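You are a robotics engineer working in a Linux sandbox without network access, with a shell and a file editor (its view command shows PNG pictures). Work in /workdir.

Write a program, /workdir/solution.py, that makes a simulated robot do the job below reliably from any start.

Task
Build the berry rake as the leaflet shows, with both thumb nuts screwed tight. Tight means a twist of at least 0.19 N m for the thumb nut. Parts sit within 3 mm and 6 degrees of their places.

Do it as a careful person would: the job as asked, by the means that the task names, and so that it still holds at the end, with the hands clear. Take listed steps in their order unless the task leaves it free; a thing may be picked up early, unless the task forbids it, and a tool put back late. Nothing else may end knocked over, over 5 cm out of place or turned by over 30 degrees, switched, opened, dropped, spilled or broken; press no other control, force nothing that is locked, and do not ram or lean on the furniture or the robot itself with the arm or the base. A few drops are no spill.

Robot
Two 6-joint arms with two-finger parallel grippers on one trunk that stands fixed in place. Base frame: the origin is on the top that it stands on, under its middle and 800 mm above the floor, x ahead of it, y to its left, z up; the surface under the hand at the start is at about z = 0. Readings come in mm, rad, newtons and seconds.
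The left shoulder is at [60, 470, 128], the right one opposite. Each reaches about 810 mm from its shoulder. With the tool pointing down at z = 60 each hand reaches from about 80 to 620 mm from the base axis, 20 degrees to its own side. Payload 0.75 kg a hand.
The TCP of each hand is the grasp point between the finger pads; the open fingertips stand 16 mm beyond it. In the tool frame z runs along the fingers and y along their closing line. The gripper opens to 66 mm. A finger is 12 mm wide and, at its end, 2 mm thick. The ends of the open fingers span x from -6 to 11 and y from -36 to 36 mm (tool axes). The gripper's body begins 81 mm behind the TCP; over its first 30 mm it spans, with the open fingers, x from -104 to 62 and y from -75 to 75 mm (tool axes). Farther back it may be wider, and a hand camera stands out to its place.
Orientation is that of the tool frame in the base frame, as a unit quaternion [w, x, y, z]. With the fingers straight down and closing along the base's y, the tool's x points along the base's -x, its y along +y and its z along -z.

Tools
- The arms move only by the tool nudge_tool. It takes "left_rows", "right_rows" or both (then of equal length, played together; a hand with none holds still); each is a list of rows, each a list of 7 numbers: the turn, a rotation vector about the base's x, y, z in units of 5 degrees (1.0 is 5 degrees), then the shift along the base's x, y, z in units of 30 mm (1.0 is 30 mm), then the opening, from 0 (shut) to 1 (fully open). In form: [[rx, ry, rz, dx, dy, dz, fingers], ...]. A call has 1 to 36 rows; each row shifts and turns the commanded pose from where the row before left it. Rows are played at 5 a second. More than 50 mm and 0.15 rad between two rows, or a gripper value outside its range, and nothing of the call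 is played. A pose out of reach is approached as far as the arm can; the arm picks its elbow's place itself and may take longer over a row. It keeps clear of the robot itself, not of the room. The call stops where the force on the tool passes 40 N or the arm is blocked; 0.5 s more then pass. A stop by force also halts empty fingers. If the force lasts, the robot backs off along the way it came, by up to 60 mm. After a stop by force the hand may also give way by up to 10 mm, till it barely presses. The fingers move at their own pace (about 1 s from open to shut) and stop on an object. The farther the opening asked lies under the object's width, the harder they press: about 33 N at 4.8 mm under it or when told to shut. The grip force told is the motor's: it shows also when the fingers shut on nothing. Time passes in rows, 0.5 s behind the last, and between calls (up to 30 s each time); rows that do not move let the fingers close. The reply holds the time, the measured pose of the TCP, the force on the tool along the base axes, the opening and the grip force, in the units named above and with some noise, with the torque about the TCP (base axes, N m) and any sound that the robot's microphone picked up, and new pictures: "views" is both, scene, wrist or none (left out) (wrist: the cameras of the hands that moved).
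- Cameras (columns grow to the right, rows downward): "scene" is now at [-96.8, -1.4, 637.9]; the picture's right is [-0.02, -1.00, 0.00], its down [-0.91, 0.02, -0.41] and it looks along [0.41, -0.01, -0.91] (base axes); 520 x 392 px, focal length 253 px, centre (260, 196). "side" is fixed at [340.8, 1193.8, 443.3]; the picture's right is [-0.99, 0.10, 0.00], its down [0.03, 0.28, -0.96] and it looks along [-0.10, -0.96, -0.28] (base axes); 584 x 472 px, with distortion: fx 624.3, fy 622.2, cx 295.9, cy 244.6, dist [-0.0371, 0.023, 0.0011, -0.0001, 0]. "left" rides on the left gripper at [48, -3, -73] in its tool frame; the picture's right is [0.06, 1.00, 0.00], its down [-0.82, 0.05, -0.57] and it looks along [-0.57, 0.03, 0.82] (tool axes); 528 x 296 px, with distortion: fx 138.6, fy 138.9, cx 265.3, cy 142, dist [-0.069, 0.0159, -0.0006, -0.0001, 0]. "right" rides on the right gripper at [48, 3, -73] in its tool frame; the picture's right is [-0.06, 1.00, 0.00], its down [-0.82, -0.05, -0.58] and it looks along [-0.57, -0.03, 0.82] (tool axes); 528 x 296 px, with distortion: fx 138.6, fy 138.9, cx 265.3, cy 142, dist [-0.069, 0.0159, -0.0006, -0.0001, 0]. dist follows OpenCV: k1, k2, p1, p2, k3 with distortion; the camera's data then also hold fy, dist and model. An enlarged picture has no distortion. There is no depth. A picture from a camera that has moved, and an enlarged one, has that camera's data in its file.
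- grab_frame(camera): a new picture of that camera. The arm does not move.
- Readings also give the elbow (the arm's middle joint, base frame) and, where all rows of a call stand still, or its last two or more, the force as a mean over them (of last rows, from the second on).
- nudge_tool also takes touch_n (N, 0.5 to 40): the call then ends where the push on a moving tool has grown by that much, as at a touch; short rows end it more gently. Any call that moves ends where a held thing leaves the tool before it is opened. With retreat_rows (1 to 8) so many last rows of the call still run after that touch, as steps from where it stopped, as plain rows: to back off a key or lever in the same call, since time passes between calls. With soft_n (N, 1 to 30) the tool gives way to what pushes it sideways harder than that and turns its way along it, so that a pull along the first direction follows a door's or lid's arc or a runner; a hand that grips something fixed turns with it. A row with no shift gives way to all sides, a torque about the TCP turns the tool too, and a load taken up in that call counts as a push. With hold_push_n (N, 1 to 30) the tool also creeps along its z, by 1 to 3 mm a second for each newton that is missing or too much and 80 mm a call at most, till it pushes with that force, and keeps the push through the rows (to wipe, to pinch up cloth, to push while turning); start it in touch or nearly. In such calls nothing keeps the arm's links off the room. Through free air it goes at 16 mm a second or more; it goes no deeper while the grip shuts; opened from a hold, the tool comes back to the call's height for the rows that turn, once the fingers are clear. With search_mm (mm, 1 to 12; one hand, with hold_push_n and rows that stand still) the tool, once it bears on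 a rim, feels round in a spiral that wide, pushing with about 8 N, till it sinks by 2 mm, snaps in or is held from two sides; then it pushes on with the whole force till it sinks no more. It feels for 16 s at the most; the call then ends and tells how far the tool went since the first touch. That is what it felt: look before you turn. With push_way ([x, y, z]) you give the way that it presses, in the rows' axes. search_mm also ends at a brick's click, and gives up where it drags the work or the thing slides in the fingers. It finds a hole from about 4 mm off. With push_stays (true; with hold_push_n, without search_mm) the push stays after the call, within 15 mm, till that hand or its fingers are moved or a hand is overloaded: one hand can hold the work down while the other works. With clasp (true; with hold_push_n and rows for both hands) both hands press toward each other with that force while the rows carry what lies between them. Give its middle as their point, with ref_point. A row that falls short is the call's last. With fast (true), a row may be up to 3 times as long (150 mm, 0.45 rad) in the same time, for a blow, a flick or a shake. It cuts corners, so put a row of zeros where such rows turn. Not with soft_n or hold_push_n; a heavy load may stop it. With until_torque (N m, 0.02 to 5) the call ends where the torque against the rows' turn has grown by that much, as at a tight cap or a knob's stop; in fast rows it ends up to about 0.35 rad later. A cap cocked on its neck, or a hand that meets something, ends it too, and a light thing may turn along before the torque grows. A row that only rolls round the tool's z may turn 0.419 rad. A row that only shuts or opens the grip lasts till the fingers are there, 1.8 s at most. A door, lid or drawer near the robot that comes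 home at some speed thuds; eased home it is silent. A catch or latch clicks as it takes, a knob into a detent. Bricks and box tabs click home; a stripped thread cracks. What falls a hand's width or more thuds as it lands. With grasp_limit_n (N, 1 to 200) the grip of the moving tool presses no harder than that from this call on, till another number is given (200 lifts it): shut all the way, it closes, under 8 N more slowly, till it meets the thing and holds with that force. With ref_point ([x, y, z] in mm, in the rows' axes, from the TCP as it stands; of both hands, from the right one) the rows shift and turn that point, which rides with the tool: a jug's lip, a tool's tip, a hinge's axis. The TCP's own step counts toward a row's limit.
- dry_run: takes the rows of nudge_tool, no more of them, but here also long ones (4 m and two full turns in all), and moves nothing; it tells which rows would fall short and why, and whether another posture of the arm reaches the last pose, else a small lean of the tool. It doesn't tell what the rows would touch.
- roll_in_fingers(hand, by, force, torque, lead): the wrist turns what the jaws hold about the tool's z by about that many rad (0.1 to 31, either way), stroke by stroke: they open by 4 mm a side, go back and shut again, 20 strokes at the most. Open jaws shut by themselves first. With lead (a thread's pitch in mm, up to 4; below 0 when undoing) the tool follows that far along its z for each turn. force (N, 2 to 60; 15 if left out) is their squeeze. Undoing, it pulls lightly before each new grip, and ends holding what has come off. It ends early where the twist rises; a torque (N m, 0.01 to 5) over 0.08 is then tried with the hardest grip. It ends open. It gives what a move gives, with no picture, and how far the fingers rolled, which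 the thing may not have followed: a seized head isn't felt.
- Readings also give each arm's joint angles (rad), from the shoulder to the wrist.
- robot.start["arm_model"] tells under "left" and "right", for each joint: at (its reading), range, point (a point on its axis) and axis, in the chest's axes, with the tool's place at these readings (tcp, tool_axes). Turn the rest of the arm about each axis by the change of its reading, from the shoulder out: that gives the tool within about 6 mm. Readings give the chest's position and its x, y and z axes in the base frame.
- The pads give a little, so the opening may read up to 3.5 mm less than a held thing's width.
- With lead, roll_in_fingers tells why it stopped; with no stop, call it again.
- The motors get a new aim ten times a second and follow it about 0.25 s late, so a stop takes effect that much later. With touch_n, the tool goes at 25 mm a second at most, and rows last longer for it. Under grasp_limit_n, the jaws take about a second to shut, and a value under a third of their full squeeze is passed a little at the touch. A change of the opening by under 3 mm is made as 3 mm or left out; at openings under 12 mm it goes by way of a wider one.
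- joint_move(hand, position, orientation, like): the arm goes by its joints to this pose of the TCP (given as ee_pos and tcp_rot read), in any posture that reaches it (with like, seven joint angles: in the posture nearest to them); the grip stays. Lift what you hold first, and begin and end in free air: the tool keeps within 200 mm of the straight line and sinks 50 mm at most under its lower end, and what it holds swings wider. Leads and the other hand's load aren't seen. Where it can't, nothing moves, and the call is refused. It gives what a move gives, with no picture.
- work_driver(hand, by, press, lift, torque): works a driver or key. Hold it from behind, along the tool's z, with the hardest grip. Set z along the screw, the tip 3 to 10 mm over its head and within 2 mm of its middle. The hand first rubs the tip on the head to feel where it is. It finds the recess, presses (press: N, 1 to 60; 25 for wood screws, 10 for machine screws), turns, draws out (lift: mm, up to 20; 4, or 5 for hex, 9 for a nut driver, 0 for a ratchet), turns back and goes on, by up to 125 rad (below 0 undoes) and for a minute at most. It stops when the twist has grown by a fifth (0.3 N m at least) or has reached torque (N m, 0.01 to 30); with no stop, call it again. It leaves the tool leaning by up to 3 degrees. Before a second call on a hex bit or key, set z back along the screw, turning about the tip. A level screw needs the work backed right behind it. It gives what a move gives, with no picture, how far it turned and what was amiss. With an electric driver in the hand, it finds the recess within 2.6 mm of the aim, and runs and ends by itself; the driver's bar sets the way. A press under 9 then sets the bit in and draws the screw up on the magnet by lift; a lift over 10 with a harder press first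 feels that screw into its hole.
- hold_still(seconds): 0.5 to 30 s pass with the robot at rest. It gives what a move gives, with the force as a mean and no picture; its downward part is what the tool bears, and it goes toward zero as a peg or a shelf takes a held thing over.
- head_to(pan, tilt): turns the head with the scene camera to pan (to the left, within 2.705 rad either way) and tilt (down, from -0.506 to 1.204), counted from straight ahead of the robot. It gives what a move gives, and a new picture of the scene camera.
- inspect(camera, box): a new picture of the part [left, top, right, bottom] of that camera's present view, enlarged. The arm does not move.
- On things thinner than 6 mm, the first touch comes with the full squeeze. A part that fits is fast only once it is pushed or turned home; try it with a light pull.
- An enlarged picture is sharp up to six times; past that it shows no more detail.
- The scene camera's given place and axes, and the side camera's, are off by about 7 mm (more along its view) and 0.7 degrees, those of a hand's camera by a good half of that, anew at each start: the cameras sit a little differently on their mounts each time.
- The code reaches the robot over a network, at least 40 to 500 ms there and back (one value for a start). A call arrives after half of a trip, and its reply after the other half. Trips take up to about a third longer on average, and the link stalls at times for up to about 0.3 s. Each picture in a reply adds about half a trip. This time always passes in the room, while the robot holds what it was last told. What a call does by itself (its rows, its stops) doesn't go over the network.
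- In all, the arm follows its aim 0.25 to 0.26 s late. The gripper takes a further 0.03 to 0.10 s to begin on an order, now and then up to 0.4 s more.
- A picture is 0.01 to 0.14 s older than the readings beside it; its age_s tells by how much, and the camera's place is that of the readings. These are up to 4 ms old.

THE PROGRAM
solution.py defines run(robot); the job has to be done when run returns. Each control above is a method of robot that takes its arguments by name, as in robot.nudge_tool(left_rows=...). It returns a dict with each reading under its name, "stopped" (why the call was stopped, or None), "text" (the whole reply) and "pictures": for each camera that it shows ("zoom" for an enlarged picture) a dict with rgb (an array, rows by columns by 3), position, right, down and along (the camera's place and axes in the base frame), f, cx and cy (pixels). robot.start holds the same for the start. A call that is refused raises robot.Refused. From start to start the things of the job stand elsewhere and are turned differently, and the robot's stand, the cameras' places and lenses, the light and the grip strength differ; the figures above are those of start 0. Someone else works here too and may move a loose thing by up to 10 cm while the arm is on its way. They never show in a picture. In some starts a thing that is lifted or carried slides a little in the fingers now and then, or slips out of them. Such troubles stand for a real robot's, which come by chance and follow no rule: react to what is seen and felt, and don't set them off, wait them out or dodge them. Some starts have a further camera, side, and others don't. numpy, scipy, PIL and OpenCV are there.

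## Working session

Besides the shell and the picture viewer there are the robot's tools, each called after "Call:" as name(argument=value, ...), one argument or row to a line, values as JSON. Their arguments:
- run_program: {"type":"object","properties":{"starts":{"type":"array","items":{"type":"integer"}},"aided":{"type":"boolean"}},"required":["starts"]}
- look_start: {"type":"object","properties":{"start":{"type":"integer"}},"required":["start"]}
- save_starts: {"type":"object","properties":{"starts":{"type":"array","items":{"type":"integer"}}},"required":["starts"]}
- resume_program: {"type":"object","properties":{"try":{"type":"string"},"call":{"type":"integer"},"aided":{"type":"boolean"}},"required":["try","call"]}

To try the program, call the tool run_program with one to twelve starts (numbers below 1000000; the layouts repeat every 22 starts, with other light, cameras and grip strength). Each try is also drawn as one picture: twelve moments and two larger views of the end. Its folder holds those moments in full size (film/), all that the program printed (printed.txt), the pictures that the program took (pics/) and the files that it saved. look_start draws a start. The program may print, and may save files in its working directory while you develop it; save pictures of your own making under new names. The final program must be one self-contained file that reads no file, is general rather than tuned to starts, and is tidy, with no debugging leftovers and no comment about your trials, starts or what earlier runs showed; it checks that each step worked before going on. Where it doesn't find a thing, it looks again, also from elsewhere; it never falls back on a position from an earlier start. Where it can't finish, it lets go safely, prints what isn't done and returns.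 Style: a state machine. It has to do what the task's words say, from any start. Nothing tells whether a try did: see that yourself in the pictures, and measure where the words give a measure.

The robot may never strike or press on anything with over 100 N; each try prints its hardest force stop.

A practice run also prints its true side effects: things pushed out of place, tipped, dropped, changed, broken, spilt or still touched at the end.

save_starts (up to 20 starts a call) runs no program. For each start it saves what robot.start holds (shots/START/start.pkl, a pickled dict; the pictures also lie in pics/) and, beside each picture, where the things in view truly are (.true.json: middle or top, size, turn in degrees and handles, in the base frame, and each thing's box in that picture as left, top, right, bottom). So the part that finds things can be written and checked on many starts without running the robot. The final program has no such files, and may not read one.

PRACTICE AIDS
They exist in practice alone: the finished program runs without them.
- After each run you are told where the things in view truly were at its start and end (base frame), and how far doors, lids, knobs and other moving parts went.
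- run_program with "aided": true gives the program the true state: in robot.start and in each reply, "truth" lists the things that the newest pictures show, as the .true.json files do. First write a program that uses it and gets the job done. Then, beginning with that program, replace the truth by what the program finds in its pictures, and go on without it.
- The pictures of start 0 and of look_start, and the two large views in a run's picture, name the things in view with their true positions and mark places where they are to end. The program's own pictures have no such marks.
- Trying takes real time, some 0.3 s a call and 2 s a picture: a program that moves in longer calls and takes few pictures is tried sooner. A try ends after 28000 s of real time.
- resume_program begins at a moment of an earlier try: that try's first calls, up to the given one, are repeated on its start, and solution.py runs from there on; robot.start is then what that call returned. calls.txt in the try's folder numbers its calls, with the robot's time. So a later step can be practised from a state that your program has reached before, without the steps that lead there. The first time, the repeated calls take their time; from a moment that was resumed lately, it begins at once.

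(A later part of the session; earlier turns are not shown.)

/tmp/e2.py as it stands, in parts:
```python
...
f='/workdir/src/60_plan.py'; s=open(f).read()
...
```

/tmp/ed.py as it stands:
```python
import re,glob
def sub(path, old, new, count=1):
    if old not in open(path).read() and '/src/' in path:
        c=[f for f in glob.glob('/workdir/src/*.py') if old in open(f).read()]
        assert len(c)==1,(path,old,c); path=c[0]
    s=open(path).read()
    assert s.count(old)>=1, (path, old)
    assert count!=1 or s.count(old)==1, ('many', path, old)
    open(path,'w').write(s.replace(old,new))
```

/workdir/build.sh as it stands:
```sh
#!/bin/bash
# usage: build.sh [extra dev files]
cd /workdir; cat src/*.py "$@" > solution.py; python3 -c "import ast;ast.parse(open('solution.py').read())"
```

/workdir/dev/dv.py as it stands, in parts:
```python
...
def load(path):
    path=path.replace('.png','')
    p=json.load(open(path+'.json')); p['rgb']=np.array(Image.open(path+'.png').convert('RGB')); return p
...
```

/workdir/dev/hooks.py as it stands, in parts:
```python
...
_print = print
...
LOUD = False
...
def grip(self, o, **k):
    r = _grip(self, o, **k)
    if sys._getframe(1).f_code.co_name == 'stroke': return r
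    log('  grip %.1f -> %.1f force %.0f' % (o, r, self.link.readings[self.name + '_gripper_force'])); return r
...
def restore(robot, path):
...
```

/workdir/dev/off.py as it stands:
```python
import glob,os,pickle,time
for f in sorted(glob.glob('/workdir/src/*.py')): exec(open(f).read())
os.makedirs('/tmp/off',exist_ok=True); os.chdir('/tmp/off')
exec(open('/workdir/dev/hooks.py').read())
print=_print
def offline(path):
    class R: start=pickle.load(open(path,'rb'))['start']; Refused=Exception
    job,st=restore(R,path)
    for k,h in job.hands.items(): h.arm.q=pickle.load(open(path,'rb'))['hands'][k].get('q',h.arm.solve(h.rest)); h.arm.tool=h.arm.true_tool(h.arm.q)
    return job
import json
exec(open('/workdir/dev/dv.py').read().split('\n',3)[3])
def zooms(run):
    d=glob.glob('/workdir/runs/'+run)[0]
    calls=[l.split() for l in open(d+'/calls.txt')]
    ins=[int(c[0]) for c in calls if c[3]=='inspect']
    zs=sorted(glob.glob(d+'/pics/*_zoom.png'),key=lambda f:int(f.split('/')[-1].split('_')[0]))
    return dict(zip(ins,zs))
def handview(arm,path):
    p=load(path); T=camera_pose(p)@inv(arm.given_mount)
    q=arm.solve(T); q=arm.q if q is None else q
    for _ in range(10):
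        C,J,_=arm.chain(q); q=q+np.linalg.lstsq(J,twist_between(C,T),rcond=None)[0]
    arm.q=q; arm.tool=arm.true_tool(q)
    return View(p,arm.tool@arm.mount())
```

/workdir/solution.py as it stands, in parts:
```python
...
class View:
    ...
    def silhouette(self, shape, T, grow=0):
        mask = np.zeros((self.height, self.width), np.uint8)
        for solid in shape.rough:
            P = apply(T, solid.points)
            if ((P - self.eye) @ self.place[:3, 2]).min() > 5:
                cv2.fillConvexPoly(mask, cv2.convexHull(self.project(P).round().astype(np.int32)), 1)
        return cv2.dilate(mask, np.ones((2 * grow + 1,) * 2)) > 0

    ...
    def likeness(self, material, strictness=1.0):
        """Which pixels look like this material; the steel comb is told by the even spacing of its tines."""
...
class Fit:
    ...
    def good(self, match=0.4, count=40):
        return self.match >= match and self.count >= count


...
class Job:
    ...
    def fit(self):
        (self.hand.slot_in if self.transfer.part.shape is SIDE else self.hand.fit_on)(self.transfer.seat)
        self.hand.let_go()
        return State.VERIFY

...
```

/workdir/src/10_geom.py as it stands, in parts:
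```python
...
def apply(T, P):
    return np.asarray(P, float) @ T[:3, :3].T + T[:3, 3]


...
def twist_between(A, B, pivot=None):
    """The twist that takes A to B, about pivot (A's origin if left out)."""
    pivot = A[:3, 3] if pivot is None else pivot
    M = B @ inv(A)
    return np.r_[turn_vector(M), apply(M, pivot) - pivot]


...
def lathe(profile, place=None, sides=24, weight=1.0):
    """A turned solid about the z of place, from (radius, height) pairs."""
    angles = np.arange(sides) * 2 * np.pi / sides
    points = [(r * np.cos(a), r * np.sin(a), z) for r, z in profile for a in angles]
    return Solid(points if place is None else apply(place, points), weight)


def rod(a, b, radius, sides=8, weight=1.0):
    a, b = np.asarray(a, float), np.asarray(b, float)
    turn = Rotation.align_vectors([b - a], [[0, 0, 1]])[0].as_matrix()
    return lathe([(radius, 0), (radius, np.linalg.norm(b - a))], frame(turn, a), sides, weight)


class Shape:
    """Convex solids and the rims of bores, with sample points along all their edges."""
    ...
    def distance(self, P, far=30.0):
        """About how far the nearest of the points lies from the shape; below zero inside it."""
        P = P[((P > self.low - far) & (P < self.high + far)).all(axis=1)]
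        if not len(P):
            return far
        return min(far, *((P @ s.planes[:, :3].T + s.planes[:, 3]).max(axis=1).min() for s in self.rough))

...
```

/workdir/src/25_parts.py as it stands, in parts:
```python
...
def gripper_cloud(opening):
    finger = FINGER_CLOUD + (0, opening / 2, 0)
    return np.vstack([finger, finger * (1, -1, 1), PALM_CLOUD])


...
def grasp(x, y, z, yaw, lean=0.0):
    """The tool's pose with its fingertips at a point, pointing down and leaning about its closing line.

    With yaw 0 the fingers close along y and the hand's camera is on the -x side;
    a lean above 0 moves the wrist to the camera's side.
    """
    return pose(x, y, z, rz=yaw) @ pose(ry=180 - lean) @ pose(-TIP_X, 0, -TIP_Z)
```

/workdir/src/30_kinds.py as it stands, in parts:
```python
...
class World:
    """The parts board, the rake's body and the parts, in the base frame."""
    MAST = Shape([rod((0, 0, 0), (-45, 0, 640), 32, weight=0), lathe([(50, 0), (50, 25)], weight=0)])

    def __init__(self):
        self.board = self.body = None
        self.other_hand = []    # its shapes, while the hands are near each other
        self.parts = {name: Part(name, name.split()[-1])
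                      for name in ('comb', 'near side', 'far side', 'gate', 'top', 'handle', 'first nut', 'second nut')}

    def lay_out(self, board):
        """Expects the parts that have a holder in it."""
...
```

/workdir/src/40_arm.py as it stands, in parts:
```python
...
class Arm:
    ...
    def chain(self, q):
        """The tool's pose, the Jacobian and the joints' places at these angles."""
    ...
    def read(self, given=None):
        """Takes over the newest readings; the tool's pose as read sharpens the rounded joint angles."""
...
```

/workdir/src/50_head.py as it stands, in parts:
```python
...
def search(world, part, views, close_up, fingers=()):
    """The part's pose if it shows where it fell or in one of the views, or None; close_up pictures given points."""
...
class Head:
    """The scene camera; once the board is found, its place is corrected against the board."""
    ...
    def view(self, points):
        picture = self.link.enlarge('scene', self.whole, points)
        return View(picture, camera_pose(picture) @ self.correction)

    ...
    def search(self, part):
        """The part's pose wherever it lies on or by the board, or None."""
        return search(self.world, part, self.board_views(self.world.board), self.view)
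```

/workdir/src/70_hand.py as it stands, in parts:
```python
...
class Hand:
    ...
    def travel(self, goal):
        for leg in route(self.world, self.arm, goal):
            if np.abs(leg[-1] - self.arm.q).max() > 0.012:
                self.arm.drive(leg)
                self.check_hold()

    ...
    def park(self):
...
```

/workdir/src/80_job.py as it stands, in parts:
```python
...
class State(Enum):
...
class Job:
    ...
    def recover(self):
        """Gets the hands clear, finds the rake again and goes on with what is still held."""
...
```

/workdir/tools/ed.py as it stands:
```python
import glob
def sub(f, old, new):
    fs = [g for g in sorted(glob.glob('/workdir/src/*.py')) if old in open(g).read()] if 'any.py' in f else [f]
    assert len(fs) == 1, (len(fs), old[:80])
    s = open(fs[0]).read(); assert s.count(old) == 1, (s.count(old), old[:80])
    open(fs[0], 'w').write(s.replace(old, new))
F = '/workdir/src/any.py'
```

```bash
cd /workdir && cat > dev/x5.py <<'E'


import re
def run(robot):
    global LOUD; LOUD = True
    job, state = restore(robot, '/workdir/runs/045_start130/state_636.pkl')
    job.transfer = None
    for h in job.hands.values(): h.arm.aim = h.arm.chain(h.arm.q)[0]
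    job.recover()
    out = []
    for name in ('right', 'left'):
        arm = job.hands[name].arm
        arm.grip(40)
        job.hands[name].travel(grasp(190, 60 * arm.side, 200, 0))
        az = -10 if name == 'right' else 15
        cases = [(z, 0, -40, 2.0, 110) for z in (3, 8, 13, 18, 25, 35)] + [(z, yaw, 0, 3.0, 140) for z in (25, 50) for yaw in (0, 25, 45, 65, -45, 115 * -arm.side, 135 * -arm.side, 155 * -arm.side)]
        for z, yaw, lean, step, r0 in cases:
            rs = r0 - step * np.arange(35)
            poses = [grasp(r * np.cos(np.radians(az)), r * np.sin(np.radians(az)), z, az + yaw, lean) for r in rs]
            rows = [twist_between(a, b) for a, b in zip([arm.aim] + poses, poses)]
            rows = [np.r_[np.degrees(row[:3]) / 5, row[3:] / 30, 40 / 66].round(5).tolist() for row in rows]
            try:
                t = robot.dry_run(**{name + '_rows': rows})['text']
            except robot.Refused as e:
                t = 'refused ' + str(e)
            out.append((name, (z, yaw, lean), rs, poses, t))
        job.hands[name].park()
    pickle.dump(out, open('dry.pkl', 'wb'))
E
./build.sh dev/hooks.py dev/x5.py
```

```text
(no output)
```

Call:
resume_program(
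  try="044_start130",
  call=925,
)

```text
start 130: the program ran to its end; ended at 1326 s after 52 calls; force stops 0; side effects: none; picture: runs/055_start130/film.png
truly, at the start (base frame, mm): steel comb middle [263.0, -5.0, 20.0], turned -90.0 degrees; red side middle [383.0, 85.0, 41.0], turned -90.0 degrees; red side middle [328.0, 85.0, 41.0], turned -90.0 degrees; blue gate middle [223.0, -305.0, 30.0], turned -90.0 degrees; top board middle [363.0, -327.0, 28.0], turned -90.0 degrees; rake handle middle [346.0, -455.0, 42.0], turned 0.0 degrees; thumb nut middle [138.0, 60.0, 8.0], turned 107.0 degrees; thumb nut middle [220.0, 127.0, 21.0], turned 93.0 degrees; rake body middle [330.0, -155.0, 62.0], turned -90.0 degrees; rake parts board middle [298.0, -155.0, 15.0], turned -90.0 degrees; pouch top middle [519.0, 243.0, 127.0]; berry rake leaflet middle [525.0, -255.0, 133.0], turned -90.0 degrees; mycorrhizae pouch middle [459.0, 278.0, 54.0], turned -121.0 degrees; worm castings sack middle [643.0, 129.0, 106.0], turned -125.0 degrees; sack top middle [704.0, 105.0, 332.0]; small spray bottle middle [270.0, -585.0, 112.0], turned 110.0 degrees
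truly, at the end (base frame, mm): steel comb middle [248.0, -147.0, 30.0], turned -91.0 degrees; red side middle [296.0, -83.0, 51.0], turned -2.0 degrees; red side middle [292.0, -214.0, 51.0], turned -2.0 degrees; blue gate middle [305.0, -150.0, 60.0], turned -92.0 degrees; top board middle [326.0, -149.0, 84.0], turned -92.0 degrees; rake handle middle [342.0, -150.0, 118.0], turned -92.0 degrees; thumb nut middle [73.0, 19.0, 8.0], turned 107.0 degrees; thumb nut middle [340.0, -200.0, 102.0], turned -107.0 degrees; small spray bottle trigger middle [280.0, -614.0, 180.0], turned to -0.0 degrees (shut 0.0, open 20.0); small spray bottle middle [270.0, -585.0, 112.0], turned 110.0 degrees; ball of twine middle [322.0, 441.0, 35.0], turned -86.0 degrees; potting scoop middle [224.0, 548.0, 21.0], turned -86.0 degrees; plant label middle [328.0, 535.0, 1.0], turned -90.0 degrees; measuring jug middle [475.0, 540.0, 73.0], turned 0.0 degrees; mycorrhizae pouch middle [459.0, 278.0, 54.0], turned -121.0 degrees; pouch top middle [519.0, 243.0, 127.0]
truly, parts that move: small spray bottle trigger turns from 0 (shut) to 20 (open) degrees: -0 at the start, -0 to -0 on the way, -0 at the end
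```

```bash
cd /workdir && cat > /tmp/a.py <<'E'
exec(open('/workdir/dev/off.py').read())
import re
for name,case,rs,poses,t in pickle.load(open('/workdir/runs/055_start130/dry.pkl','rb')):
    m=re.search(r'\(row (\d+): ([^;]*); short by ([\d.]+)',t)
    if not m: print(name,case,t[:100]); continue
    n=int(m[1]); T=poses[n-1]
    if 'body' not in m[2]: print(name,case,n,m[2][:30]); continue
    c=apply(T,gripper_cloud(40)); d=[World.MAST.distance(p[None]) for p in c]; i=np.argmin(d)
    print(name,case,'r',rs[n-1],m[3],'model gap %.1f'%d[i],c[i].round(0), 'palm %.0f'%World.MAST.distance(apply(T,[(0,0,-95)])))
E
python3 /tmp/a.py
```

```text
right (3, 0, -40) r 42.0 5.0 model gap -6.2 [41. 13.  6.] palm 30
right (8, 0, -40) r 46.0 4.0 model gap -3.3 [45. 12. 11.] palm 30
right (13, 0, -40) r 48.0 5.0 model gap -1.4 [47. 12. 16.] palm 30
right (18, 0, -40) r 52.0 4.0 model gap 2.4 [51. 11. 21.] palm 30
right (25, 0, -40) r 54.0 3.0 model gap 4.2 [ 46. -28.  28.] palm 30
right (35, 0, -40) r 54.0 3.0 model gap 10.0 [57. 10. 35.] palm 30
right (25, 0, 0) r 68.0 4.0 model gap -14.6 [  8.  -1. 103.] palm 30
right (25, 25, 0) r 68.0 4.0 model gap -9.9 [  6. -16. 103.] palm 30
right (25, 45, 0) r 77.0 6.0 model gap 4.4 [27.  9. 90.] palm 30
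right (25, 65, 0) r 83.0 3.0 model gap -10.9 [  7.  10. 122.] palm 30
right (25, -45, 0) r 77.0 3.0 model gap 3.5 [ 22. -17.  90.] palm 30
right (25, np.float64(115.0), 0) r 80.0 6.0 model gap -15.4 [  1. -12. 122.] palm 30
right (25, np.float64(135.0), 0) r 77.0 4.0 model gap 3.5 [ 22. -17.  90.] palm 30
right (25, np.float64(155.0), 0) r 77.0 5.0 model gap -16.1 [ -1.  11. 133.] palm 30
right (50, 0, 0) r 59.0 5.0 model gap -21.7 [ -0.   0. 128.] palm 30
right (50, 25, 0) r 50.0 6.0 model gap -17.9 [-11. -12. 166.] palm 30
right (50, 45, 0) r 62.0 5.0 model gap -6.6 [ 12.  11. 115.] palm 30
right (50, 65, 0) r 71.0 4.0 model gap -16.0 [ -4.  12. 147.] palm 30
right (50, -45, 0) r 62.0 3.0 model gap -9.4 [  8. -15. 115.] palm 30
right (50, np.float64(115.0), 0) r 71.0 5.0 model gap -19.6 [ -8. -10. 147.] palm 30
right (50, np.float64(135.0), 0) r 68.0 4.0 model gap -3.6 [ 14. -16. 115.] palm 30
right (50, np.float64(155.0), 0) r 68.0 4.0 model gap -17.3 [-10.  13. 158.] palm 30
left (3, 0, -40) every row is in reach
left (8, 0, -40) every row is in reach
left (13, 0, -40) r 44.0 5.0 model gap -4.8 [34. 30. 16.] palm 30
left (18, 0, -40) r 48.0 3.0 model gap -1.1 [37. 31. 21.] palm 30
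left (25, 0, -40) r 50.0 4.0 model gap 3.2 [39. 31. 28.] palm 30
left (35, 0, -40) r 50.0 4.0 model gap 7.8 [47. 33. 32.] palm 30
left (25, 0, 0) r 65.0 6.0 model gap -17.4 [  5.   1. 103.] palm 30
left (25, 25, 0) r 65.0 5.0 model gap -9.5 [  9. -12. 103.] palm 30
left (25, 45, 0) r 74.0 6.0 model gap -0.2 [18. 18. 90.] palm 30
left (25, 65, 0) r 80.0 5.0 model gap -15.8 [ -0.  12. 122.] palm 30
left (25, -45, 0) r 74.0 6.0 model gap 1.7 [25. -7. 90.] palm 30
left (25, np.float64(-115.0), 0) r 80.0 5.0 model gap -15.8 [ -0.  12. 122.] palm 30
left (25, np.float64(-135.0), 0) r 77.0 5.0 model gap 2.8 [21. 19. 90.] palm 30
left (25, np.float64(-155.0), 0) r 68.0 6.0 model gap -16.8 [ -9. -14. 133.] palm 30
left (50, 0, 0) r 59.0 3.0 model gap -21.7 [ -0.  -0. 128.] palm 30
left (50, 25, 0) r 47.0 5.0 model gap -16.8 [  0. -10. 128.] palm 30
left (50, 45, 0) r 62.0 3.0 model gap -10.0 [  6.  15. 128.] palm 30
left (50, 65, 0) r 68.0 5.0 model gap -21.7 [-12.   8. 174.] palm 30
left (50, -45, 0) r 62.0 3.0 model gap -6.1 [ 13. -10. 115.] palm 30
left (50, np.float64(-115.0), 0) r 74.0 4.0 model gap -18.8 [ -6.  10. 147.] palm 30
left (50, np.float64(-135.0), 0) r 68.0 4.0 model gap -4.5 [ 12.  17. 115.] palm 30
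left (50, np.float64(-155.0), 0) r 56.0 4.0 model gap -23.2 [ -6.  -5. 158.] palm 30
```

```bash
cd /workdir && python3 - <<'E'
exec(open('/workdir/tools/ed.py').read())
sub('src/30_kinds.py', """    MAST = Shape([rod((0, 0, 0), (-45, 0, 640), 32, weight=0), lathe([(50, 0), (50, 25)], weight=0)])
""", """    # The head's mast, with the room round its foot that the robot keeps the hands out of.
    MAST = Shape([rod((0, 0, 0), (-45, 0, 640), 32, weight=0), lathe([(50, 0), (50, 85), (32, 110)], weight=0)])
""")
E
cat > dev/x4.py <<'E'


def run(robot):
    global LOUD; LOUD = True
    job, state = restore(robot, '/workdir/runs/045_start130/state_636.pkl')
    job.transfer = None
    for h in job.hands.values(): h.arm.aim = h.arm.chain(h.arm.q)[0]
    real = Head.gate_offset; seq = [-3.0]
    def fake(self):
        r = real(self); _print('true offset', r)
        return seq.pop() if seq else r
    Head.gate_offset = fake
    job.run(State.RECOVER)
E
./build.sh dev/hooks.py dev/x4.py; grep -n "MAST =" -B1 src/30_kinds.py
```

```text
138-    # The head's mast, with the room round its foot that the robot keeps the hands out of.
139:    MAST = Shape([rod((0, 0, 0), (-45, 0, 640), 32, weight=0), lathe([(50, 0), (50, 85), (32, 110)], weight=0)])
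```

Call:
resume_program(
  try="044_start130",
  call=925,
)

```text
start 130: the program ran to its end; ended at 1880 s after 426 calls; force stops 0; side effects: none; picture: runs/056_start130/film.png
truly, at the start (base frame, mm): steel comb middle [263.0, -5.0, 20.0], turned -90.0 degrees; red side middle [383.0, 85.0, 41.0], turned -90.0 degrees; red side middle [328.0, 85.0, 41.0], turned -90.0 degrees; blue gate middle [223.0, -305.0, 30.0], turned -90.0 degrees; top board middle [363.0, -327.0, 28.0], turned -90.0 degrees; rake handle middle [346.0, -455.0, 42.0], turned 0.0 degrees; thumb nut middle [138.0, 60.0, 8.0], turned 107.0 degrees; thumb nut middle [220.0, 127.0, 21.0], turned 93.0 degrees; rake body middle [330.0, -155.0, 62.0], turned -90.0 degrees; rake parts board middle [298.0, -155.0, 15.0], turned -90.0 degrees; pouch top middle [519.0, 243.0, 127.0]; berry rake leaflet middle [525.0, -255.0, 133.0], turned -90.0 degrees; mycorrhizae pouch middle [459.0, 278.0, 54.0], turned -121.0 degrees; worm castings sack middle [643.0, 129.0, 106.0], turned -125.0 degrees; sack top middle [704.0, 105.0, 332.0]; small spray bottle middle [270.0, -585.0, 112.0], turned 110.0 degrees
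truly, at the end (base frame, mm): steel comb middle [250.0, -137.0, 30.0], turned -96.0 degrees; red side middle [303.0, -77.0, 51.0], turned -6.0 degrees; red side middle [289.0, -207.0, 51.0], turned -6.0 degrees; blue gate middle [307.0, -143.0, 60.0], turned -96.0 degrees; top board middle [328.0, -145.0, 84.0], turned -96.0 degrees; rake handle middle [343.0, -147.0, 118.0], turned -96.0 degrees; thumb nut middle [348.0, -98.0, 103.0], turned 13.0 degrees; thumb nut middle [337.0, -197.0, 102.0], turned -112.0 degrees; small spray bottle trigger middle [280.0, -614.0, 180.0], turned to -0.0 degrees (shut 0.0, open 20.0); small spray bottle middle [270.0, -585.0, 112.0], turned 110.0 degrees; ball of twine middle [322.0, 441.0, 35.0], turned -86.0 degrees; potting scoop middle [224.0, 548.0, 21.0], turned -86.0 degrees; plant label middle [328.0, 535.0, 1.0], turned -90.0 degrees; measuring jug middle [475.0, 540.0, 73.0], turned 0.0 degrees; mycorrhizae pouch middle [459.0, 278.0, 54.0], turned -121.0 degrees; pouch top middle [519.0, 243.0, 127.0]
truly, parts that move: small spray bottle trigger turns from 0 (shut) to 20 (open) degrees: -0 at the start, -0 to -0 on the way, -0 at the end
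[646] pick: the second nut is not where it was
[655] pick: the left arm has not followed
[663] pick: the second nut is not where it was
[782] the second nut sits 1.0 mm and 0.1 degrees off its place
[1018] the left nut is tight, 0.5 mm over its place
true offset -0.18724452520530122
[1045] the gate hangs 3.0 mm off the middle
true offset 0.05391709835082281
[1062] the gate hangs 0.1 mm off the middle
[1062] the rake is built and both nuts are tight
```

```bash
cd /workdir && grep -E "==|BODY|PRINT|identify|fit f0[0-2]" runs/056_start130/log.txt | cut -c1-420 | head -50; tail -22 runs/056_start130/log.txt | cut -c1-200
```

```text
[636 1304] == RECOVER 
[638 1305]   fit f001_near.jpg match 0.58 n 592 [-0.1   0.12 -2.34 -1.65 -2.23  0.18]
[638 1305] == CHOOSE 
[638 1305] == LOCATE 
[639 1305]   fit f002_confirm.jpg match 0.01 n 71 [-0.03 -0.01  0.    0.02  0.11  0.04]
[643 1305]   identify f003_identify.jpg second nut match 0.79 n 79 [75.85 17.88  8.05] yaw -0 tilt 2
[643 1305] == PLAN 
[643 1305] == PICK second nut right cost 8.9 lean 30 yaw -31 ->[235.12 -37.84  13.  ] tilt 2
[646 1320]   fit f004_sight_part.jpg match 0.85 n 96 [ 0.14  0.3   1.25  1.21 -0.74 -0.09]
[646 1320] PRINT pick: the second nut is not where it was
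[646 1320] == RECOVER 
[650 1329]   fit f005_near.jpg match 0.59 n 594 [-0.1   0.2  -0.01 -0.17 -0.04  0.13]
[650 1329] == CHOOSE 
[650 1329] == LOCATE 
[651 1329]   fit f006_confirm.jpg match 0.78 n 83 [ 0.24  0.03  0.06 -0.05  0.07  0.08]
[651 1329] == PLAN 
[651 1329] == PICK second nut left cost 8.9 lean 30 yaw -31 ->[235.12 -37.84  13.  ] tilt 2
[654 1343]   fit f007_sight_part.jpg match 0.83 n 97 [ 0.05  0.19  1.46  0.42 -0.01  1.34]
[655 1344] PRINT OOR row 2 (row 2: the arm would meet the robot's body; short by 4.0 mm and 0.0 rad)
[655 1344] PRINT BODY left hand out of reach, approached as far as the arm can: row 2 (row 2: the arm would meet the robot's body; short by 4.0 mm and 0.0 rad) [77.7, 16.8, 52.9] [-0.229, 0.263, 0.936, 0.053] [1.377, 0.632, 0.0, 1.293, 0.358, 1.538, 0.759]
[655 1344] PRINT pick: the left arm has not followed
[655 1344] == RECOVER 
[659 1352]   fit f008_near.jpg match 0.59 n 593 [-0.1   0.22 -0.01  0.02 -0.03  0.17]
[659 1352] == CHOOSE 
[659 1352] == LOCATE 
[660 1352]   fit f009_confirm.jpg match 0.79 n 79 [ 0.08  0.03 -0.19 -0.73  0.02 -0.12]
[660 1352] == PLAN 
[660 1352] == PICK second nut left cost 7.7 lean 30 yaw 60 ->[235.12 -37.84  13.  ] tilt 2
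[663 1367]   fit f010_sight_part.jpg match 0.84 n 98 [-0.16  0.23 -0.17 -0.06  0.62 -0.1 ]
[663 1367] PRINT pick: the second nut is not where it was
[663 1367] == RECOVER 
[667 1375]   fit f011_near.jpg match 0.58 n 593 [-0.1   0.22 -0.   -0.01 -0.    0.18]
[667 1375] == CHOOSE 
[667 1375] == LOCATE 
[668 1375]   fit f012_confirm.jpg match 0.78 n 81 [ 0.22 -0.03 -0.2  -0.68  0.04 -0.21]
[668 1375] == SCOUT 
[713 1436] == PLAN 
[713 1436] == PICK second nut right cost 7.8 lean 30 yaw 0 ->[235.12 -37.84  13.  ] tilt 2
[717 1454]   fit f013_sight_part.jpg match 0.80 n 95 [-0.09  0.04 -0.05  0.43 -0.62 -1.23]
[719 1456]   fit f014_sight_part.jpg match 0.86 n 104 [ 0.01  0.1  -0.08  0.06 -0.15 -0.22]
[725 1462]   fit f015_sight_held.jpg match 0.81 n 104 [ 0.07  0.52  0.14  0.15 -0.05 -0.36]
[725 1462] == SET_DOWN 
[729 1470]   fit f016_sight_held.jpg match 0.88 n 104 [-0.53 -0.05  0.05 -0.   -0.01  0.05]
[737 1480] == CHOOSE 
[737 1480] == LOCATE 
[740 1486]   fit f017_confirm.jpg match 0.84 n 68 [-0.02  0.14  0.03 -0.32  0.74 -0.23]
[740 1486] == SCOUT 
[744 1491]   identify f018_identify.jpg second nut match 0.67 n 141 [235.91 -42.19  21.42] yaw -1 tilt 0
[744 1491] == PLAN 
[744 1491] == PICK second nut right cost 4.3 lean 0 yaw 89 ->[ 344.05 -104.1    95.  ] tilt 0
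[1038 1849]   roll 16 went 2 {'until_torque': 0.22} M -0.08 F [2.1 2.1 4.5] open 24.2 z 117.6 True
[1039 1850]   relax ease push [-1.  -0.1  1.1] moved [0. 0. 0.] F [-3. -3.  3.]
[1041 1853] == CENTRE_GATE 
[1044 1857]   fit f059_near.jpg match 0.63 n 590 [-0.07  0.09  0.05  0.02 -0.36 -0.09]
[1044 1857]   body [ 329.3 -150.3   13. ] yaw -6.6 tilt 0.0
[1045 1857]   fit f060_gate_offset.jpg match 0.64 n 588 [-0.09  0.13 -0.01 -0.03  0.01 -0.14]
[1045 1857]   fit f061_gate_offset.jpg match 0.64 n 109 [-0.01 -0.45 -0.06  0.04 -0.19 -0.  ]
[1045 1857] PRINT the gate hangs 3.0 mm off the middle
[1046 1860]   grip 0.0 -> 0.0 force 24
[1049 1865]   fit f062_push_axle.jpg match 0.61 n 288 [ 0.55  0.05  0.07  2.08 -0.46 -0.39]
[1052 1868]   settle True 3 [[0.3, 0.0, -0.5]]
[1053 1868]   fit f063_push_axle.jpg match 0.62 n 271 [-0.01  0.01 -0.01 -0.02 -0.1  -0.  ]
[1054 1870]   settle True 1 [[-0.4, -0.3, -0.1]]
[1057 1873]   settle True 3 [[0.6, 0.0, 0.0]]
[1058 1874] == CENTRE_GATE 
[1061 1880]   fit f064_near.jpg match 0.62 n 599 [-0.04  0.09 -0.14 -0.01  0.86 -0.1 ]
[1061 1880]   body [ 329.3 -149.5   13. ] yaw -6.8 tilt 0.0
[1062 1880]   fit f065_gate_offset.jpg match 0.64 n 590 [-0.04  0.11  0.05  0.11  0.01 -0.25]
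[1062 1880]   fit f066_gate_offset.jpg match 0.70 n 113 [-0.07 -0.75 -0.02 -0.09  0.06 -0.04]
[1062 1880] PRINT the gate hangs 0.1 mm off the middle
[1062 1880] == FINISH 
[1062 1880] PRINT the rake is built and both nuts are tight
```

```bash
cd /workdir && sed -n 1,135p src/50_head.py; python3 tools/mt.py 2>&1 | head -3; cat tools/mt.py
```

```text
# ---------------------------------------------------------------- finding things

def resting(shape, turn, middle, level):
    """The shape turned so, with its middle over a point and its lowest corner on the level."""
    x, y, _ = middle - apply(turn, shape.middle)
    return shifted(turn, x, y, level - apply(turn, shape.cloud)[:, 2].min())


def patches(view, part, world, fingers=()):
    """The middles of the picture's patches that could be this part, each with how odd it is for that."""
    mask, on_rake = view.likeness(part.kind.material), np.zeros((view.height, view.width), bool)
    for shape, T in world.of_like_colour(part) + list(fingers):
        mask &= ~view.silhouette(shape, T, 2)
    for shape, T in world.standing(part)[1:]:
        on_rake |= view.silhouette(shape, T, 2)
    usual = {'steel': 5000, 'red': 5000, 'blue': 2500, 'wood': 8000, 'brass': 550}[part.kind.material]
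    found = []
    for region, unlikely in ((mask & ~on_rake, 0.0), (mask & on_rake, 1.0)):
        region = cv2.morphologyEx(np.uint8(region), cv2.MORPH_CLOSE, np.ones((5, 5)))
        _, _, stats, middles = cv2.connectedComponentsWithStats(region)
        for area, uv in zip(stats[1:, cv2.CC_STAT_AREA], middles[1:]):
            point = view.on_level(uv, BOARD_TOP + 7)
            oddness = abs(np.log(area / view.scale(point) ** 2 / usual))
            if oddness < 1.9 and world.in_workspace(point):
                found.append((oddness + unlikely, point))
    return found


def borne_out(view, part, fit, fingers=(), match=0.42):
    """Whether the fitted outline follows the picture's edges and holds the part's colour."""
    if not fit.good(match, 20):
        return False
    inside = view.silhouette(part.shape, fit.T)
    for shape, T in fingers:
        inside &= ~view.silhouette(shape, T)
    material = part.kind.material
    return material == 'steel' or not inside.any() or view.likeness(material, 0.5)[inside].mean() > 0.15


def spills(view, part, T, world):
    """Whether the colour of a painted part goes on beyond the outline that it would have at T."""
    if part.kind.material not in ('red', 'blue'):
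        return False
    rim = view.silhouette(part.shape, T, 6) & ~view.silhouette(part.shape, T, 3)
    for shape, other in world.of_like_colour(part):
        rim &= ~view.silhouette(shape, other, 6)
    return rim.any() and view.likeness(part.kind.material, 0.8)[rim].mean() > 0.18


def likeliest(view, part, world, attempts):
    """The best of several (rough fit, fitter) pairs, once each is set on the ground where nothing else bears it."""
    shape, fits = part.shape, []
    for fit, fitter in sorted(attempts, key=lambda attempt: -attempt[0].merit):
        if len(fits) < 8 and view.holds(shape, fit.T):
            cloud, middle = apply(fit.T, shape.cloud), apply(fit.T, shape.middle)
            gap, ray = world.over_ground(cloud), middle - view.eye
            slide = ray * gap / -ray[2] if gap < 0 or world.room(cloud, part) > 4 else np.zeros(3)
            guess = shifted(fitter.guess, *(middle + slide - apply(fitter.guess, shape.middle)))
            fitter = Fitter([view], shape, guess, spread(9, 9, 6, 1.0), fitter.occluders, middle + slide)
            fits.append(fitter.refine(fitter.rough(shifted(fit.T, *slide)).T))
    clouds = {fit: apply(fit.T, shape.cloud) for fit in fits}
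    sunk = {fit: -min(world.over_ground(cloud), world.room(cloud, part)) for fit, cloud in clouds.items()}
    possible = [fit for fit in fits if sunk[fit] < 6 and not spills(view, part, fit.T, world)]
    return max(possible, key=lambda fit: fit.merit - 0.06 * max(sunk[fit] - 2.8, 0), default=Fit(None))


def identify(view, part, point, world, fingers=()):
    """Fits a part that shows near the point in any of the ways that it can lie."""
    shape, others = part.shape, world.standing(part)[1:] + list(fingers)
    uv, size, flat, leaning = view.project(point), np.linalg.norm(shape.high - shape.low), [], []
    for level in world.levels(view, uv, size / 2):
        for rx, ry in part.kind.rests:
            for yaw in range(0, 360 if shape is not NUT or ry % 180 else 1, 20 if shape is not NUT else 30):
                turn = pose(rx=rx, ry=ry, rz=yaw)
                middle = view.on_level(uv, apply(resting(shape, turn, point, level), shape.middle)[2])
                for chances, sigma in ((flat, spread(1, 9, size / 10, 1)), (leaning, spread(8, 9, size / 10, 5))):
                    fitter = Fitter([view], shape, resting(shape, turn, middle, level), sigma, others, middle)
                    chances += [(score, T, fitter) for score, T in fitter.guesses(10, 1)]
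    best = [chance for chances in (flat, leaning) for chance in sorted(chances, key=lambda c: -c[0])[:12]]
    return likeliest(view, part, world, [(fitter.rough(T), fitter) for _, T, fitter in best])


def follow(view, part, lead, world, fingers=()):
    """Fits a part that fell at a pose and may have slid or tipped from there."""
    others, middle = world.standing(part) + list(fingers), apply(lead, part.shape.middle)
    attempts = []
    for sigma, tries, keep in (((1, 3, 4, 1), 30, 3), ((3, 14, 18, 3), 150, 6), ((14, 14, 18, 10), 400, 14)):
        fitter = Fitter([view], part.shape, lead, spread(*sigma), others, middle)
        attempts += [(fitter.rough(T), fitter) for _, T in fitter.guesses(tries, keep)]
    return likeliest(view, part, world, attempts)


def other_way_round(view, part, hiding):
    """By how much the picture fits the part's telling edges better if it lies as its twin."""
    turn, telling = part.kind.twin
    pivot = apply(part.T, turn[:3, 3] / 2)

    def match(guess):
        T = Fitter([view], part.shape, guess, spread(3, 2, 2.5, 2.5), hiding, pivot).search(30, 4).T
        fitter = Fitter([view], telling, T, spread(1.5, 1, 1, 1), hiding, pivot)
        return fitter.refine(T, (2.4, 1.6, 1.1, 0.8), 2000).match

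    return match(part.T @ turn) - match(part.T)


def search(world, part, views, close_up, fingers=()):
    """The part's pose if it shows where it fell or in one of the views, or None; close_up pictures given points."""
    found = sorted((patch for view in views for patch in patches(view, part, world, fingers)), key=lambda f: f[0])
    places = [(apply(lead, part.shape.middle), lead) for lead in part.leads] + [(point, None) for _, point in found[:6]]
    reach, best = 0.65 * np.linalg.norm(part.shape.high - part.shape.low), Fit(None)
    for point, lead in places:
        view = close_up(point + reach * np.array([(1, 1, 0), (1, -1, 0), (-1, 1, 0), (-1, -1, 0)]))
        fit = identify(view, part, point, world, fingers) if lead is None else follow(view, part, lead, world, fingers)
        if fit.match > best.match and borne_out(view, part, fit, fingers):
            best = fit
        if best.match > 0.6:
            break
    hangs = part.shape is GATE and best.T is not None and tilt_of(best.T) < 40
    part.doubtful = part.kind.twin is not None and not hangs
    return best.T


class Head:
    """The scene camera; once the board is found, its place is corrected against the board."""
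    GAZES = ((0.0, 1.0), (-0.4, 1.0), (0.4, 1.0), (0.0, 0.75))

    def __init__(self, link, world):
        self.link, self.world = link, world
        self.correction, self.whole = np.eye(4), None

    def turn(self, pan, tilt):
        picture = self.link.call('head_to', pan=pan, tilt=tilt)['pictures']['scene']
        self.whole = View(picture, camera_pose(picture) @ self.correction)
Traceback (most recent call last):
  File "/workdir/tools/mt.py", line 4, in <module>
    run,cols,s=sys.argv[1],int(sys.argv[2]),float(sys.argv[3])
import sys,glob
from PIL import Image, ImageDraw
# mt.py run cols scale numbers...
run,cols,s=sys.argv[1],int(sys.argv[2]),float(sys.argv[3])
d=glob.glob(f'/workdir/runs/{run}*')[0]
fs=[glob.glob(f'{d}/f{int(n):03d}_*')[0] if n.isdigit() else glob.glob(f'{d}/{n}')[0] for n in sys.argv[4:]]
ims=[Image.open(f).convert('RGB') for f in fs]; ims=[i.resize((int(i.width*s),int(i.height*s)),Image.LANCZOS) for i in ims]
w=max(i.width for i in ims);h=max(i.height for i in ims)
W=Image.new('RGB',(w*cols,h*((len(ims)+cols-1)//cols)))
for k,(i,f) in enumerate(zip(ims,fs)):
    ImageDraw.Draw(i).text((3,3),f.split('/')[-1][:-4],fill=(255,0,255)); W.paste(i,(w*(k%cols),h*(k//cols)))
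W.save('/tmp/o.png')
```

View /workdir/runs/056_start130/f004_sight_part.jpg

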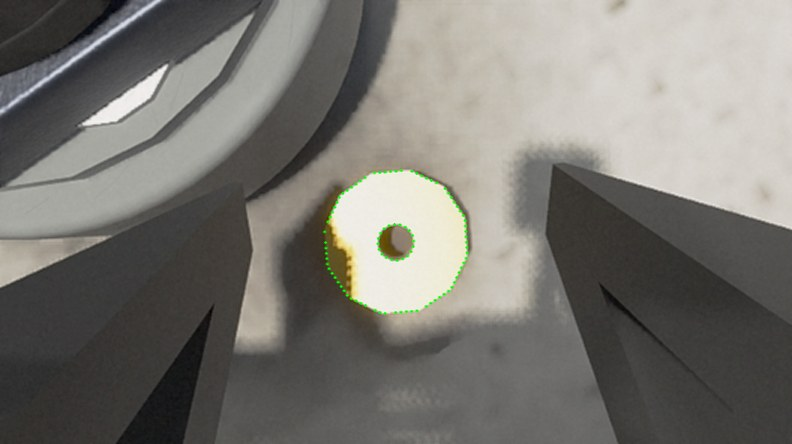

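```bash
cd /workdir && sed -n 1,95p src/20_vision.py; ls runs/056_start130/pics | head -20
```

```text
# ---------------------------------------------------------------- pictures and model fitting

class View:
    """A picture with its camera; place is the camera's pose in the frame that one works in."""
    BINS = 8

    def __init__(self, picture, place=None):
        self.rgb = np.ascontiguousarray(picture['rgb'][:, :, :3]).astype(np.float32)
        self.height, self.width = self.rgb.shape[:2]
        self.focal = np.array([picture['f'], picture.get('fy', picture['f'])], float)
        self.centre = np.array([picture['cx'], picture['cy']], float) - 0.5
        self.dist = picture.get('dist')
        self.place = camera_pose(picture) if place is None else place
        self._oriented = None

    @property
    def eye(self):
        return self.place[:3, 3]

    def project(self, P):
        Q = (np.asarray(P, float) - self.eye) @ self.place[:3, :3]
        xy = Q[..., :2] / np.maximum(Q[..., 2:], 1e-3)
        if self.dist is not None:
            r2 = np.minimum((xy ** 2).sum(axis=-1, keepdims=True), 6.0)
            xy = xy * (1 + self.dist[0] * r2 + self.dist[1] * r2 ** 2)
        return xy * self.focal + self.centre

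    def ray(self, uv):
        xy = (np.asarray(uv, float) - self.centre) / self.focal
        return np.concatenate([xy, np.ones_like(xy[..., :1])], axis=-1) @ self.place[:3, :3].T

    def on_level(self, uv, z):
        ray = self.ray(uv)
        return self.eye + ray * (z - self.eye[2]) / ray[..., 2:]

    def inside(self, uv, border=3):
        return ((uv >= border) & (uv <= np.array([self.width, self.height]) - 1 - border)).all(axis=-1)

    def holds(self, shape, T):
        return self.inside(self.project(apply(T, shape.cloud))).mean() > 0.9

    def sample(self, uv):
        flat = uv.reshape(len(uv), -1, 2).astype(np.float32)
        colours = cv2.remap(self.rgb, flat, None, cv2.INTER_LINEAR, borderMode=cv2.BORDER_REPLICATE)
        return colours.reshape(uv.shape[:-1] + (3,))

    def scale(self, point):
        """Pixels to the millimetre at a point."""
        return self.focal[0] / np.linalg.norm(point - self.eye)

    def silhouette(self, shape, T, grow=0):
        mask = np.zeros((self.height, self.width), np.uint8)
        for solid in shape.rough:
            P = apply(T, solid.points)
            if ((P - self.eye) @ self.place[:3, 2]).min() > 5:
                cv2.fillConvexPoly(mask, cv2.convexHull(self.project(P).round().astype(np.int32)), 1)
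        return cv2.dilate(mask, np.ones((2 * grow + 1,) * 2)) > 0

    def gradients(self):
        """For each pixel: how clear an edge it lies on, and the direction of that edge's normal."""
        log = np.log(cv2.GaussianBlur(self.rgb, (0, 0), 0.9) + 14)
        gx, gy = (_tinted(cv2.Sobel(log, cv2.CV_32F, a, 1 - a) / 4) for a in (1, 0))
        xx, xy, yy = ((a * b).sum(axis=2) for a, b in ((gx, gx), (gx, gy), (gy, gy)))
        power = np.hypot(xx - yy, 2 * xy)
        return power / (power + 0.10 ** 2), 0.5 * np.arctan2(2 * xy, xx - yy)

    def ribbing(self, spacing):
        """For each pixel: how much of the fine detail over a patch of the table around it repeats at this spacing."""
        period = spacing * self.scale(self.on_level((self.width / 2, self.height / 2), 0))
        ground = self.on_level(np.stack(np.meshgrid(np.arange(self.width), np.arange(self.height)), axis=-1), 12.0)
        grey = np.log(self.rgb.mean(axis=2) + 14)
        grey -= cv2.GaussianBlur(grey, (0, 0), period / 3)

        def around(layer):
            return cv2.GaussianBlur(np.float32(layer), (0, 0), period)

        phases = (ground @ (np.cos(a), np.sin(a), 0) * 2 * np.pi / spacing for a in np.radians(np.arange(0, 180, 5)))
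        power = np.max([sum(around(grey * wave(k * phase)) ** 2 for wave in (np.cos, np.sin) for k in (1, 2))
                        for phase in phases], axis=0)
        patch = cv2.getStructuringElement(cv2.MORPH_ELLIPSE, (int(4.5 * period) | 1,) * 2)
        return cv2.morphologyEx(2 * power / (around(grey ** 2) + 0.012 ** 2), cv2.MORPH_OPEN, patch)

    def likeness(self, material, strictness=1.0):
        """Which pixels look like this material; the steel comb is told by the even spacing of its tines."""
        if material == 'steel':
            ribbing = self.ribbing(TINE_SPACING)
            return ribbing > 0.45 * strictness * ribbing.max()
        r, g, b = np.moveaxis(np.log(cv2.GaussianBlur(self.rgb, (0, 0), 0.8) + 10), 2, 0)
        yellowish = g - b > 0.24 * strictness
        glare = yellowish & (self.rgb[:, :, 0] > 240)
        return {'red': r - np.maximum(g, b) - np.abs(g - b) > 0.5 * strictness,
                'blue': b - np.maximum(r, g) > 0.23 * strictness,
                'wood': yellowish & (g - b < 0.6 / strictness) & (np.abs(r - g - 0.14) < 0.19 / strictness),
1000_zoom.json
1000_zoom.png
1001_zoom.json
1001_zoom.png
1004_zoom.json
1004_zoom.png
1009_zoom.json
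1009_zoom.png
1010_zoom.json
1010_zoom.png
1013_zoom.json
1013_zoom.png
1018_zoom.json
1018_zoom.png
1019_zoom.json
1019_zoom.png
1022_zoom.json
1022_zoom.png
1023_zoom.json
1023_zoom.png
```

```bash
cd /workdir && python3 - <<'E'
import glob,numpy as np
from PIL import Image
zs=sorted(glob.glob('runs/056_start130/pics/*_zoom.png'),key=lambda f:int(f.split('/')[-1].split('_')[0]))
for z in zs[5:14]:
    im=np.array(Image.open(z)); print(z,im.shape,im[140,265],im[170,285])
exec(open('/workdir/tools/ed.py').read())
sub('src/50_head.py', """    \"\"\"Whether the fitted outline follows the picture's edges and holds the part's colour.\"\"\"
    if not fit.good(match, 20):
        return False
    inside = view.silhouette(part.shape, fit.T)
    for shape, T in fingers:
        inside &= ~view.silhouette(shape, T)
    material = part.kind.material
    return material == 'steel' or not inside.any() or view.likeness(material, 0.5)[inside].mean() > 0.15
""", """    \"\"\"Whether the fitted outline follows the picture's edges and holds the part's colour, or the glare of brass.\"\"\"
    if not fit.good(match, 20):
        return False
    inside, material = view.silhouette(part.shape, fit.T), part.kind.material
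    for shape, T in fingers:
        inside &= ~view.silhouette(shape, T)
    if material == 'steel' or not inside.any():
        return True
    glares = material == 'brass' and fit.good(0.55, 20) and (view.rgb[inside, 1] > 248).mean() > 0.5
    return glares or view.likeness(material, 0.5)[inside].mean() > 0.15
""")
E
./build.sh; awk 'length>120' solution.py; python3 tools/unused.py
```

```text
runs/056_start130/pics/993_zoom.png (392, 520, 3) [232 224 213] [199 187 167]
runs/056_start130/pics/996_zoom.png (296, 528, 3) [232 228 212] [232 228 206]
runs/056_start130/pics/1000_zoom.png (392, 520, 3) [172 143 103] [88 80 62]
runs/056_start130/pics/1001_zoom.png (392, 520, 3) [234 227 216] [199 188 167]
runs/056_start130/pics/1004_zoom.png (296, 528, 3) [255 255 232] [254 255 221]
runs/056_start130/pics/1009_zoom.png (392, 520, 3) [169 141 101] [90 80 62]
runs/056_start130/pics/1010_zoom.png (392, 520, 3) [232 225 214] [201 190 170]
runs/056_start130/pics/1013_zoom.png (296, 528, 3) [254 247 234] [255 248 229]
runs/056_start130/pics/1018_zoom.png (392, 520, 3) [169 142 101] [89 80 61]
def survey 2444
def choose 2458
def locate 2466
def hand_over 2527
def verify 2554
def screw 2560
def retighten 2576
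def centre_gate 2584
def recover 2598
def regrip 2616
def give_up 2629
def finish 2651
2661 lines; over 120: 0 over 130: 0 over 140 0
```

```bash
cd /workdir && python3 - <<'E'
import glob,numpy as np
from PIL import Image
ims=[np.array(Image.open('runs/056_start130/pics/%d_zoom.png'%n)) for n in (996,1004,1013)]
for im in ims: print(im.reshape(-1,3).max(0), im[120:200:10,290].tolist())
print(np.array(Image.open('runs/056_start130/f004_sight_part.jpg'))[210,400])
Image.fromarray(np.hstack([i[:,130:400] for i in ims])).save('/tmp/o.png')
E
```

```text
[242 234 231] [[73, 61, 41], [232, 228, 198], [233, 228, 200], [233, 229, 202], [234, 231, 205], [232, 227, 203], [233, 230, 205], [231, 227, 202]]
[255 255 255] [[154, 133, 94], [255, 255, 205], [255, 255, 209], [255, 255, 211], [255, 255, 214], [255, 255, 216], [252, 253, 215], [255, 255, 217]]
[255 254 249] [[255, 250, 237], [253, 247, 235], [255, 250, 237], [252, 247, 230], [254, 248, 229], [255, 249, 226], [254, 250, 221], [254, 247, 216]]
[240 238 225]
```

View /tmp/o.png

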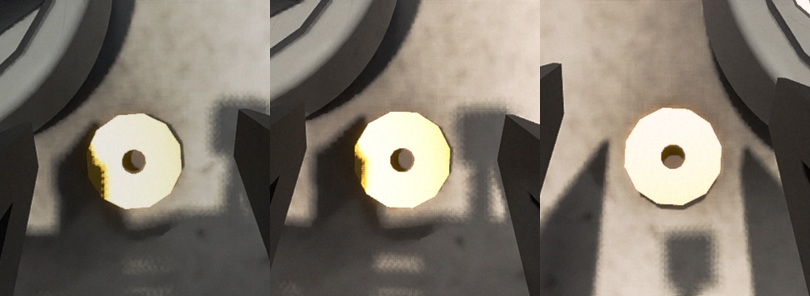

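```bash
cd /workdir && python3 - <<'E'
exec(open('/workdir/tools/ed.py').read())
sub('src/50_head.py', """    \"\"\"Whether the fitted outline follows the picture's edges and holds the part's colour, or the glare of brass.\"\"\"
    if not fit.good(match, 20):
        return False
    inside, material = view.silhouette(part.shape, fit.T), part.kind.material
    for shape, T in fingers:
        inside &= ~view.silhouette(shape, T)
    if material == 'steel' or not inside.any():
        return True
    glares = material == 'brass' and fit.good(0.55, 20) and (view.rgb[inside, 1] > 248).mean() > 0.5
    return glares or view.likeness(material, 0.5)[inside].mean() > 0.15
""", """    \"\"\"Whether the fitted outline follows the picture's edges and holds the part's colour.

    Steel has no colour, and brass may glare white; for that, a very close fit will do.
    \"\"\"
    if not fit.good(match, 20):
        return False
    inside, material = view.silhouette(part.shape, fit.T), part.kind.material
    for shape, T in fingers:
        inside &= ~view.silhouette(shape, T)
    if material == 'steel' or (material == 'brass' and fit.good(0.7, 50)) or not inside.any():
        return True
    return view.likeness(material, 0.5)[inside].mean() > 0.15
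""")
E
./build.sh; awk 'length>120' solution.py; rm -rf old/src_057; cp -r src old/src_057; head -30 solution.py
```

```text
"""Builds the berry rake in the leaflet's order and screws both thumb nuts tight.

Models of the board and the parts are fitted to the edges in the cameras' pictures; views of the board also
calibrate the arms. The state machine, Job, takes each part from finding it to checking its seat, and after
a setback it looks again and plans anew.
"""
from collections import namedtuple
from dataclasses import dataclass
from enum import Enum, auto
from itertools import islice, permutations, product

import numpy as np
import cv2
from scipy.spatial import ConvexHull
from scipy.spatial.transform import Rotation


# ---------------------------------------------------------------- poses (4 x 4, mm)

def pose(x=0.0, y=0.0, z=0.0, rx=0.0, ry=0.0, rz=0.0):
    """A pose from a place and turns in degrees about x, then y, then z."""
    T = np.eye(4)
    T[:3, :3] = Rotation.from_euler('xyz', [rx, ry, rz], degrees=True).as_matrix()
    T[:3, 3] = x, y, z
    return T


def frame(R, p):
    T = np.eye(4)
    T[:3, :3], T[:3, 3] = R, p
```

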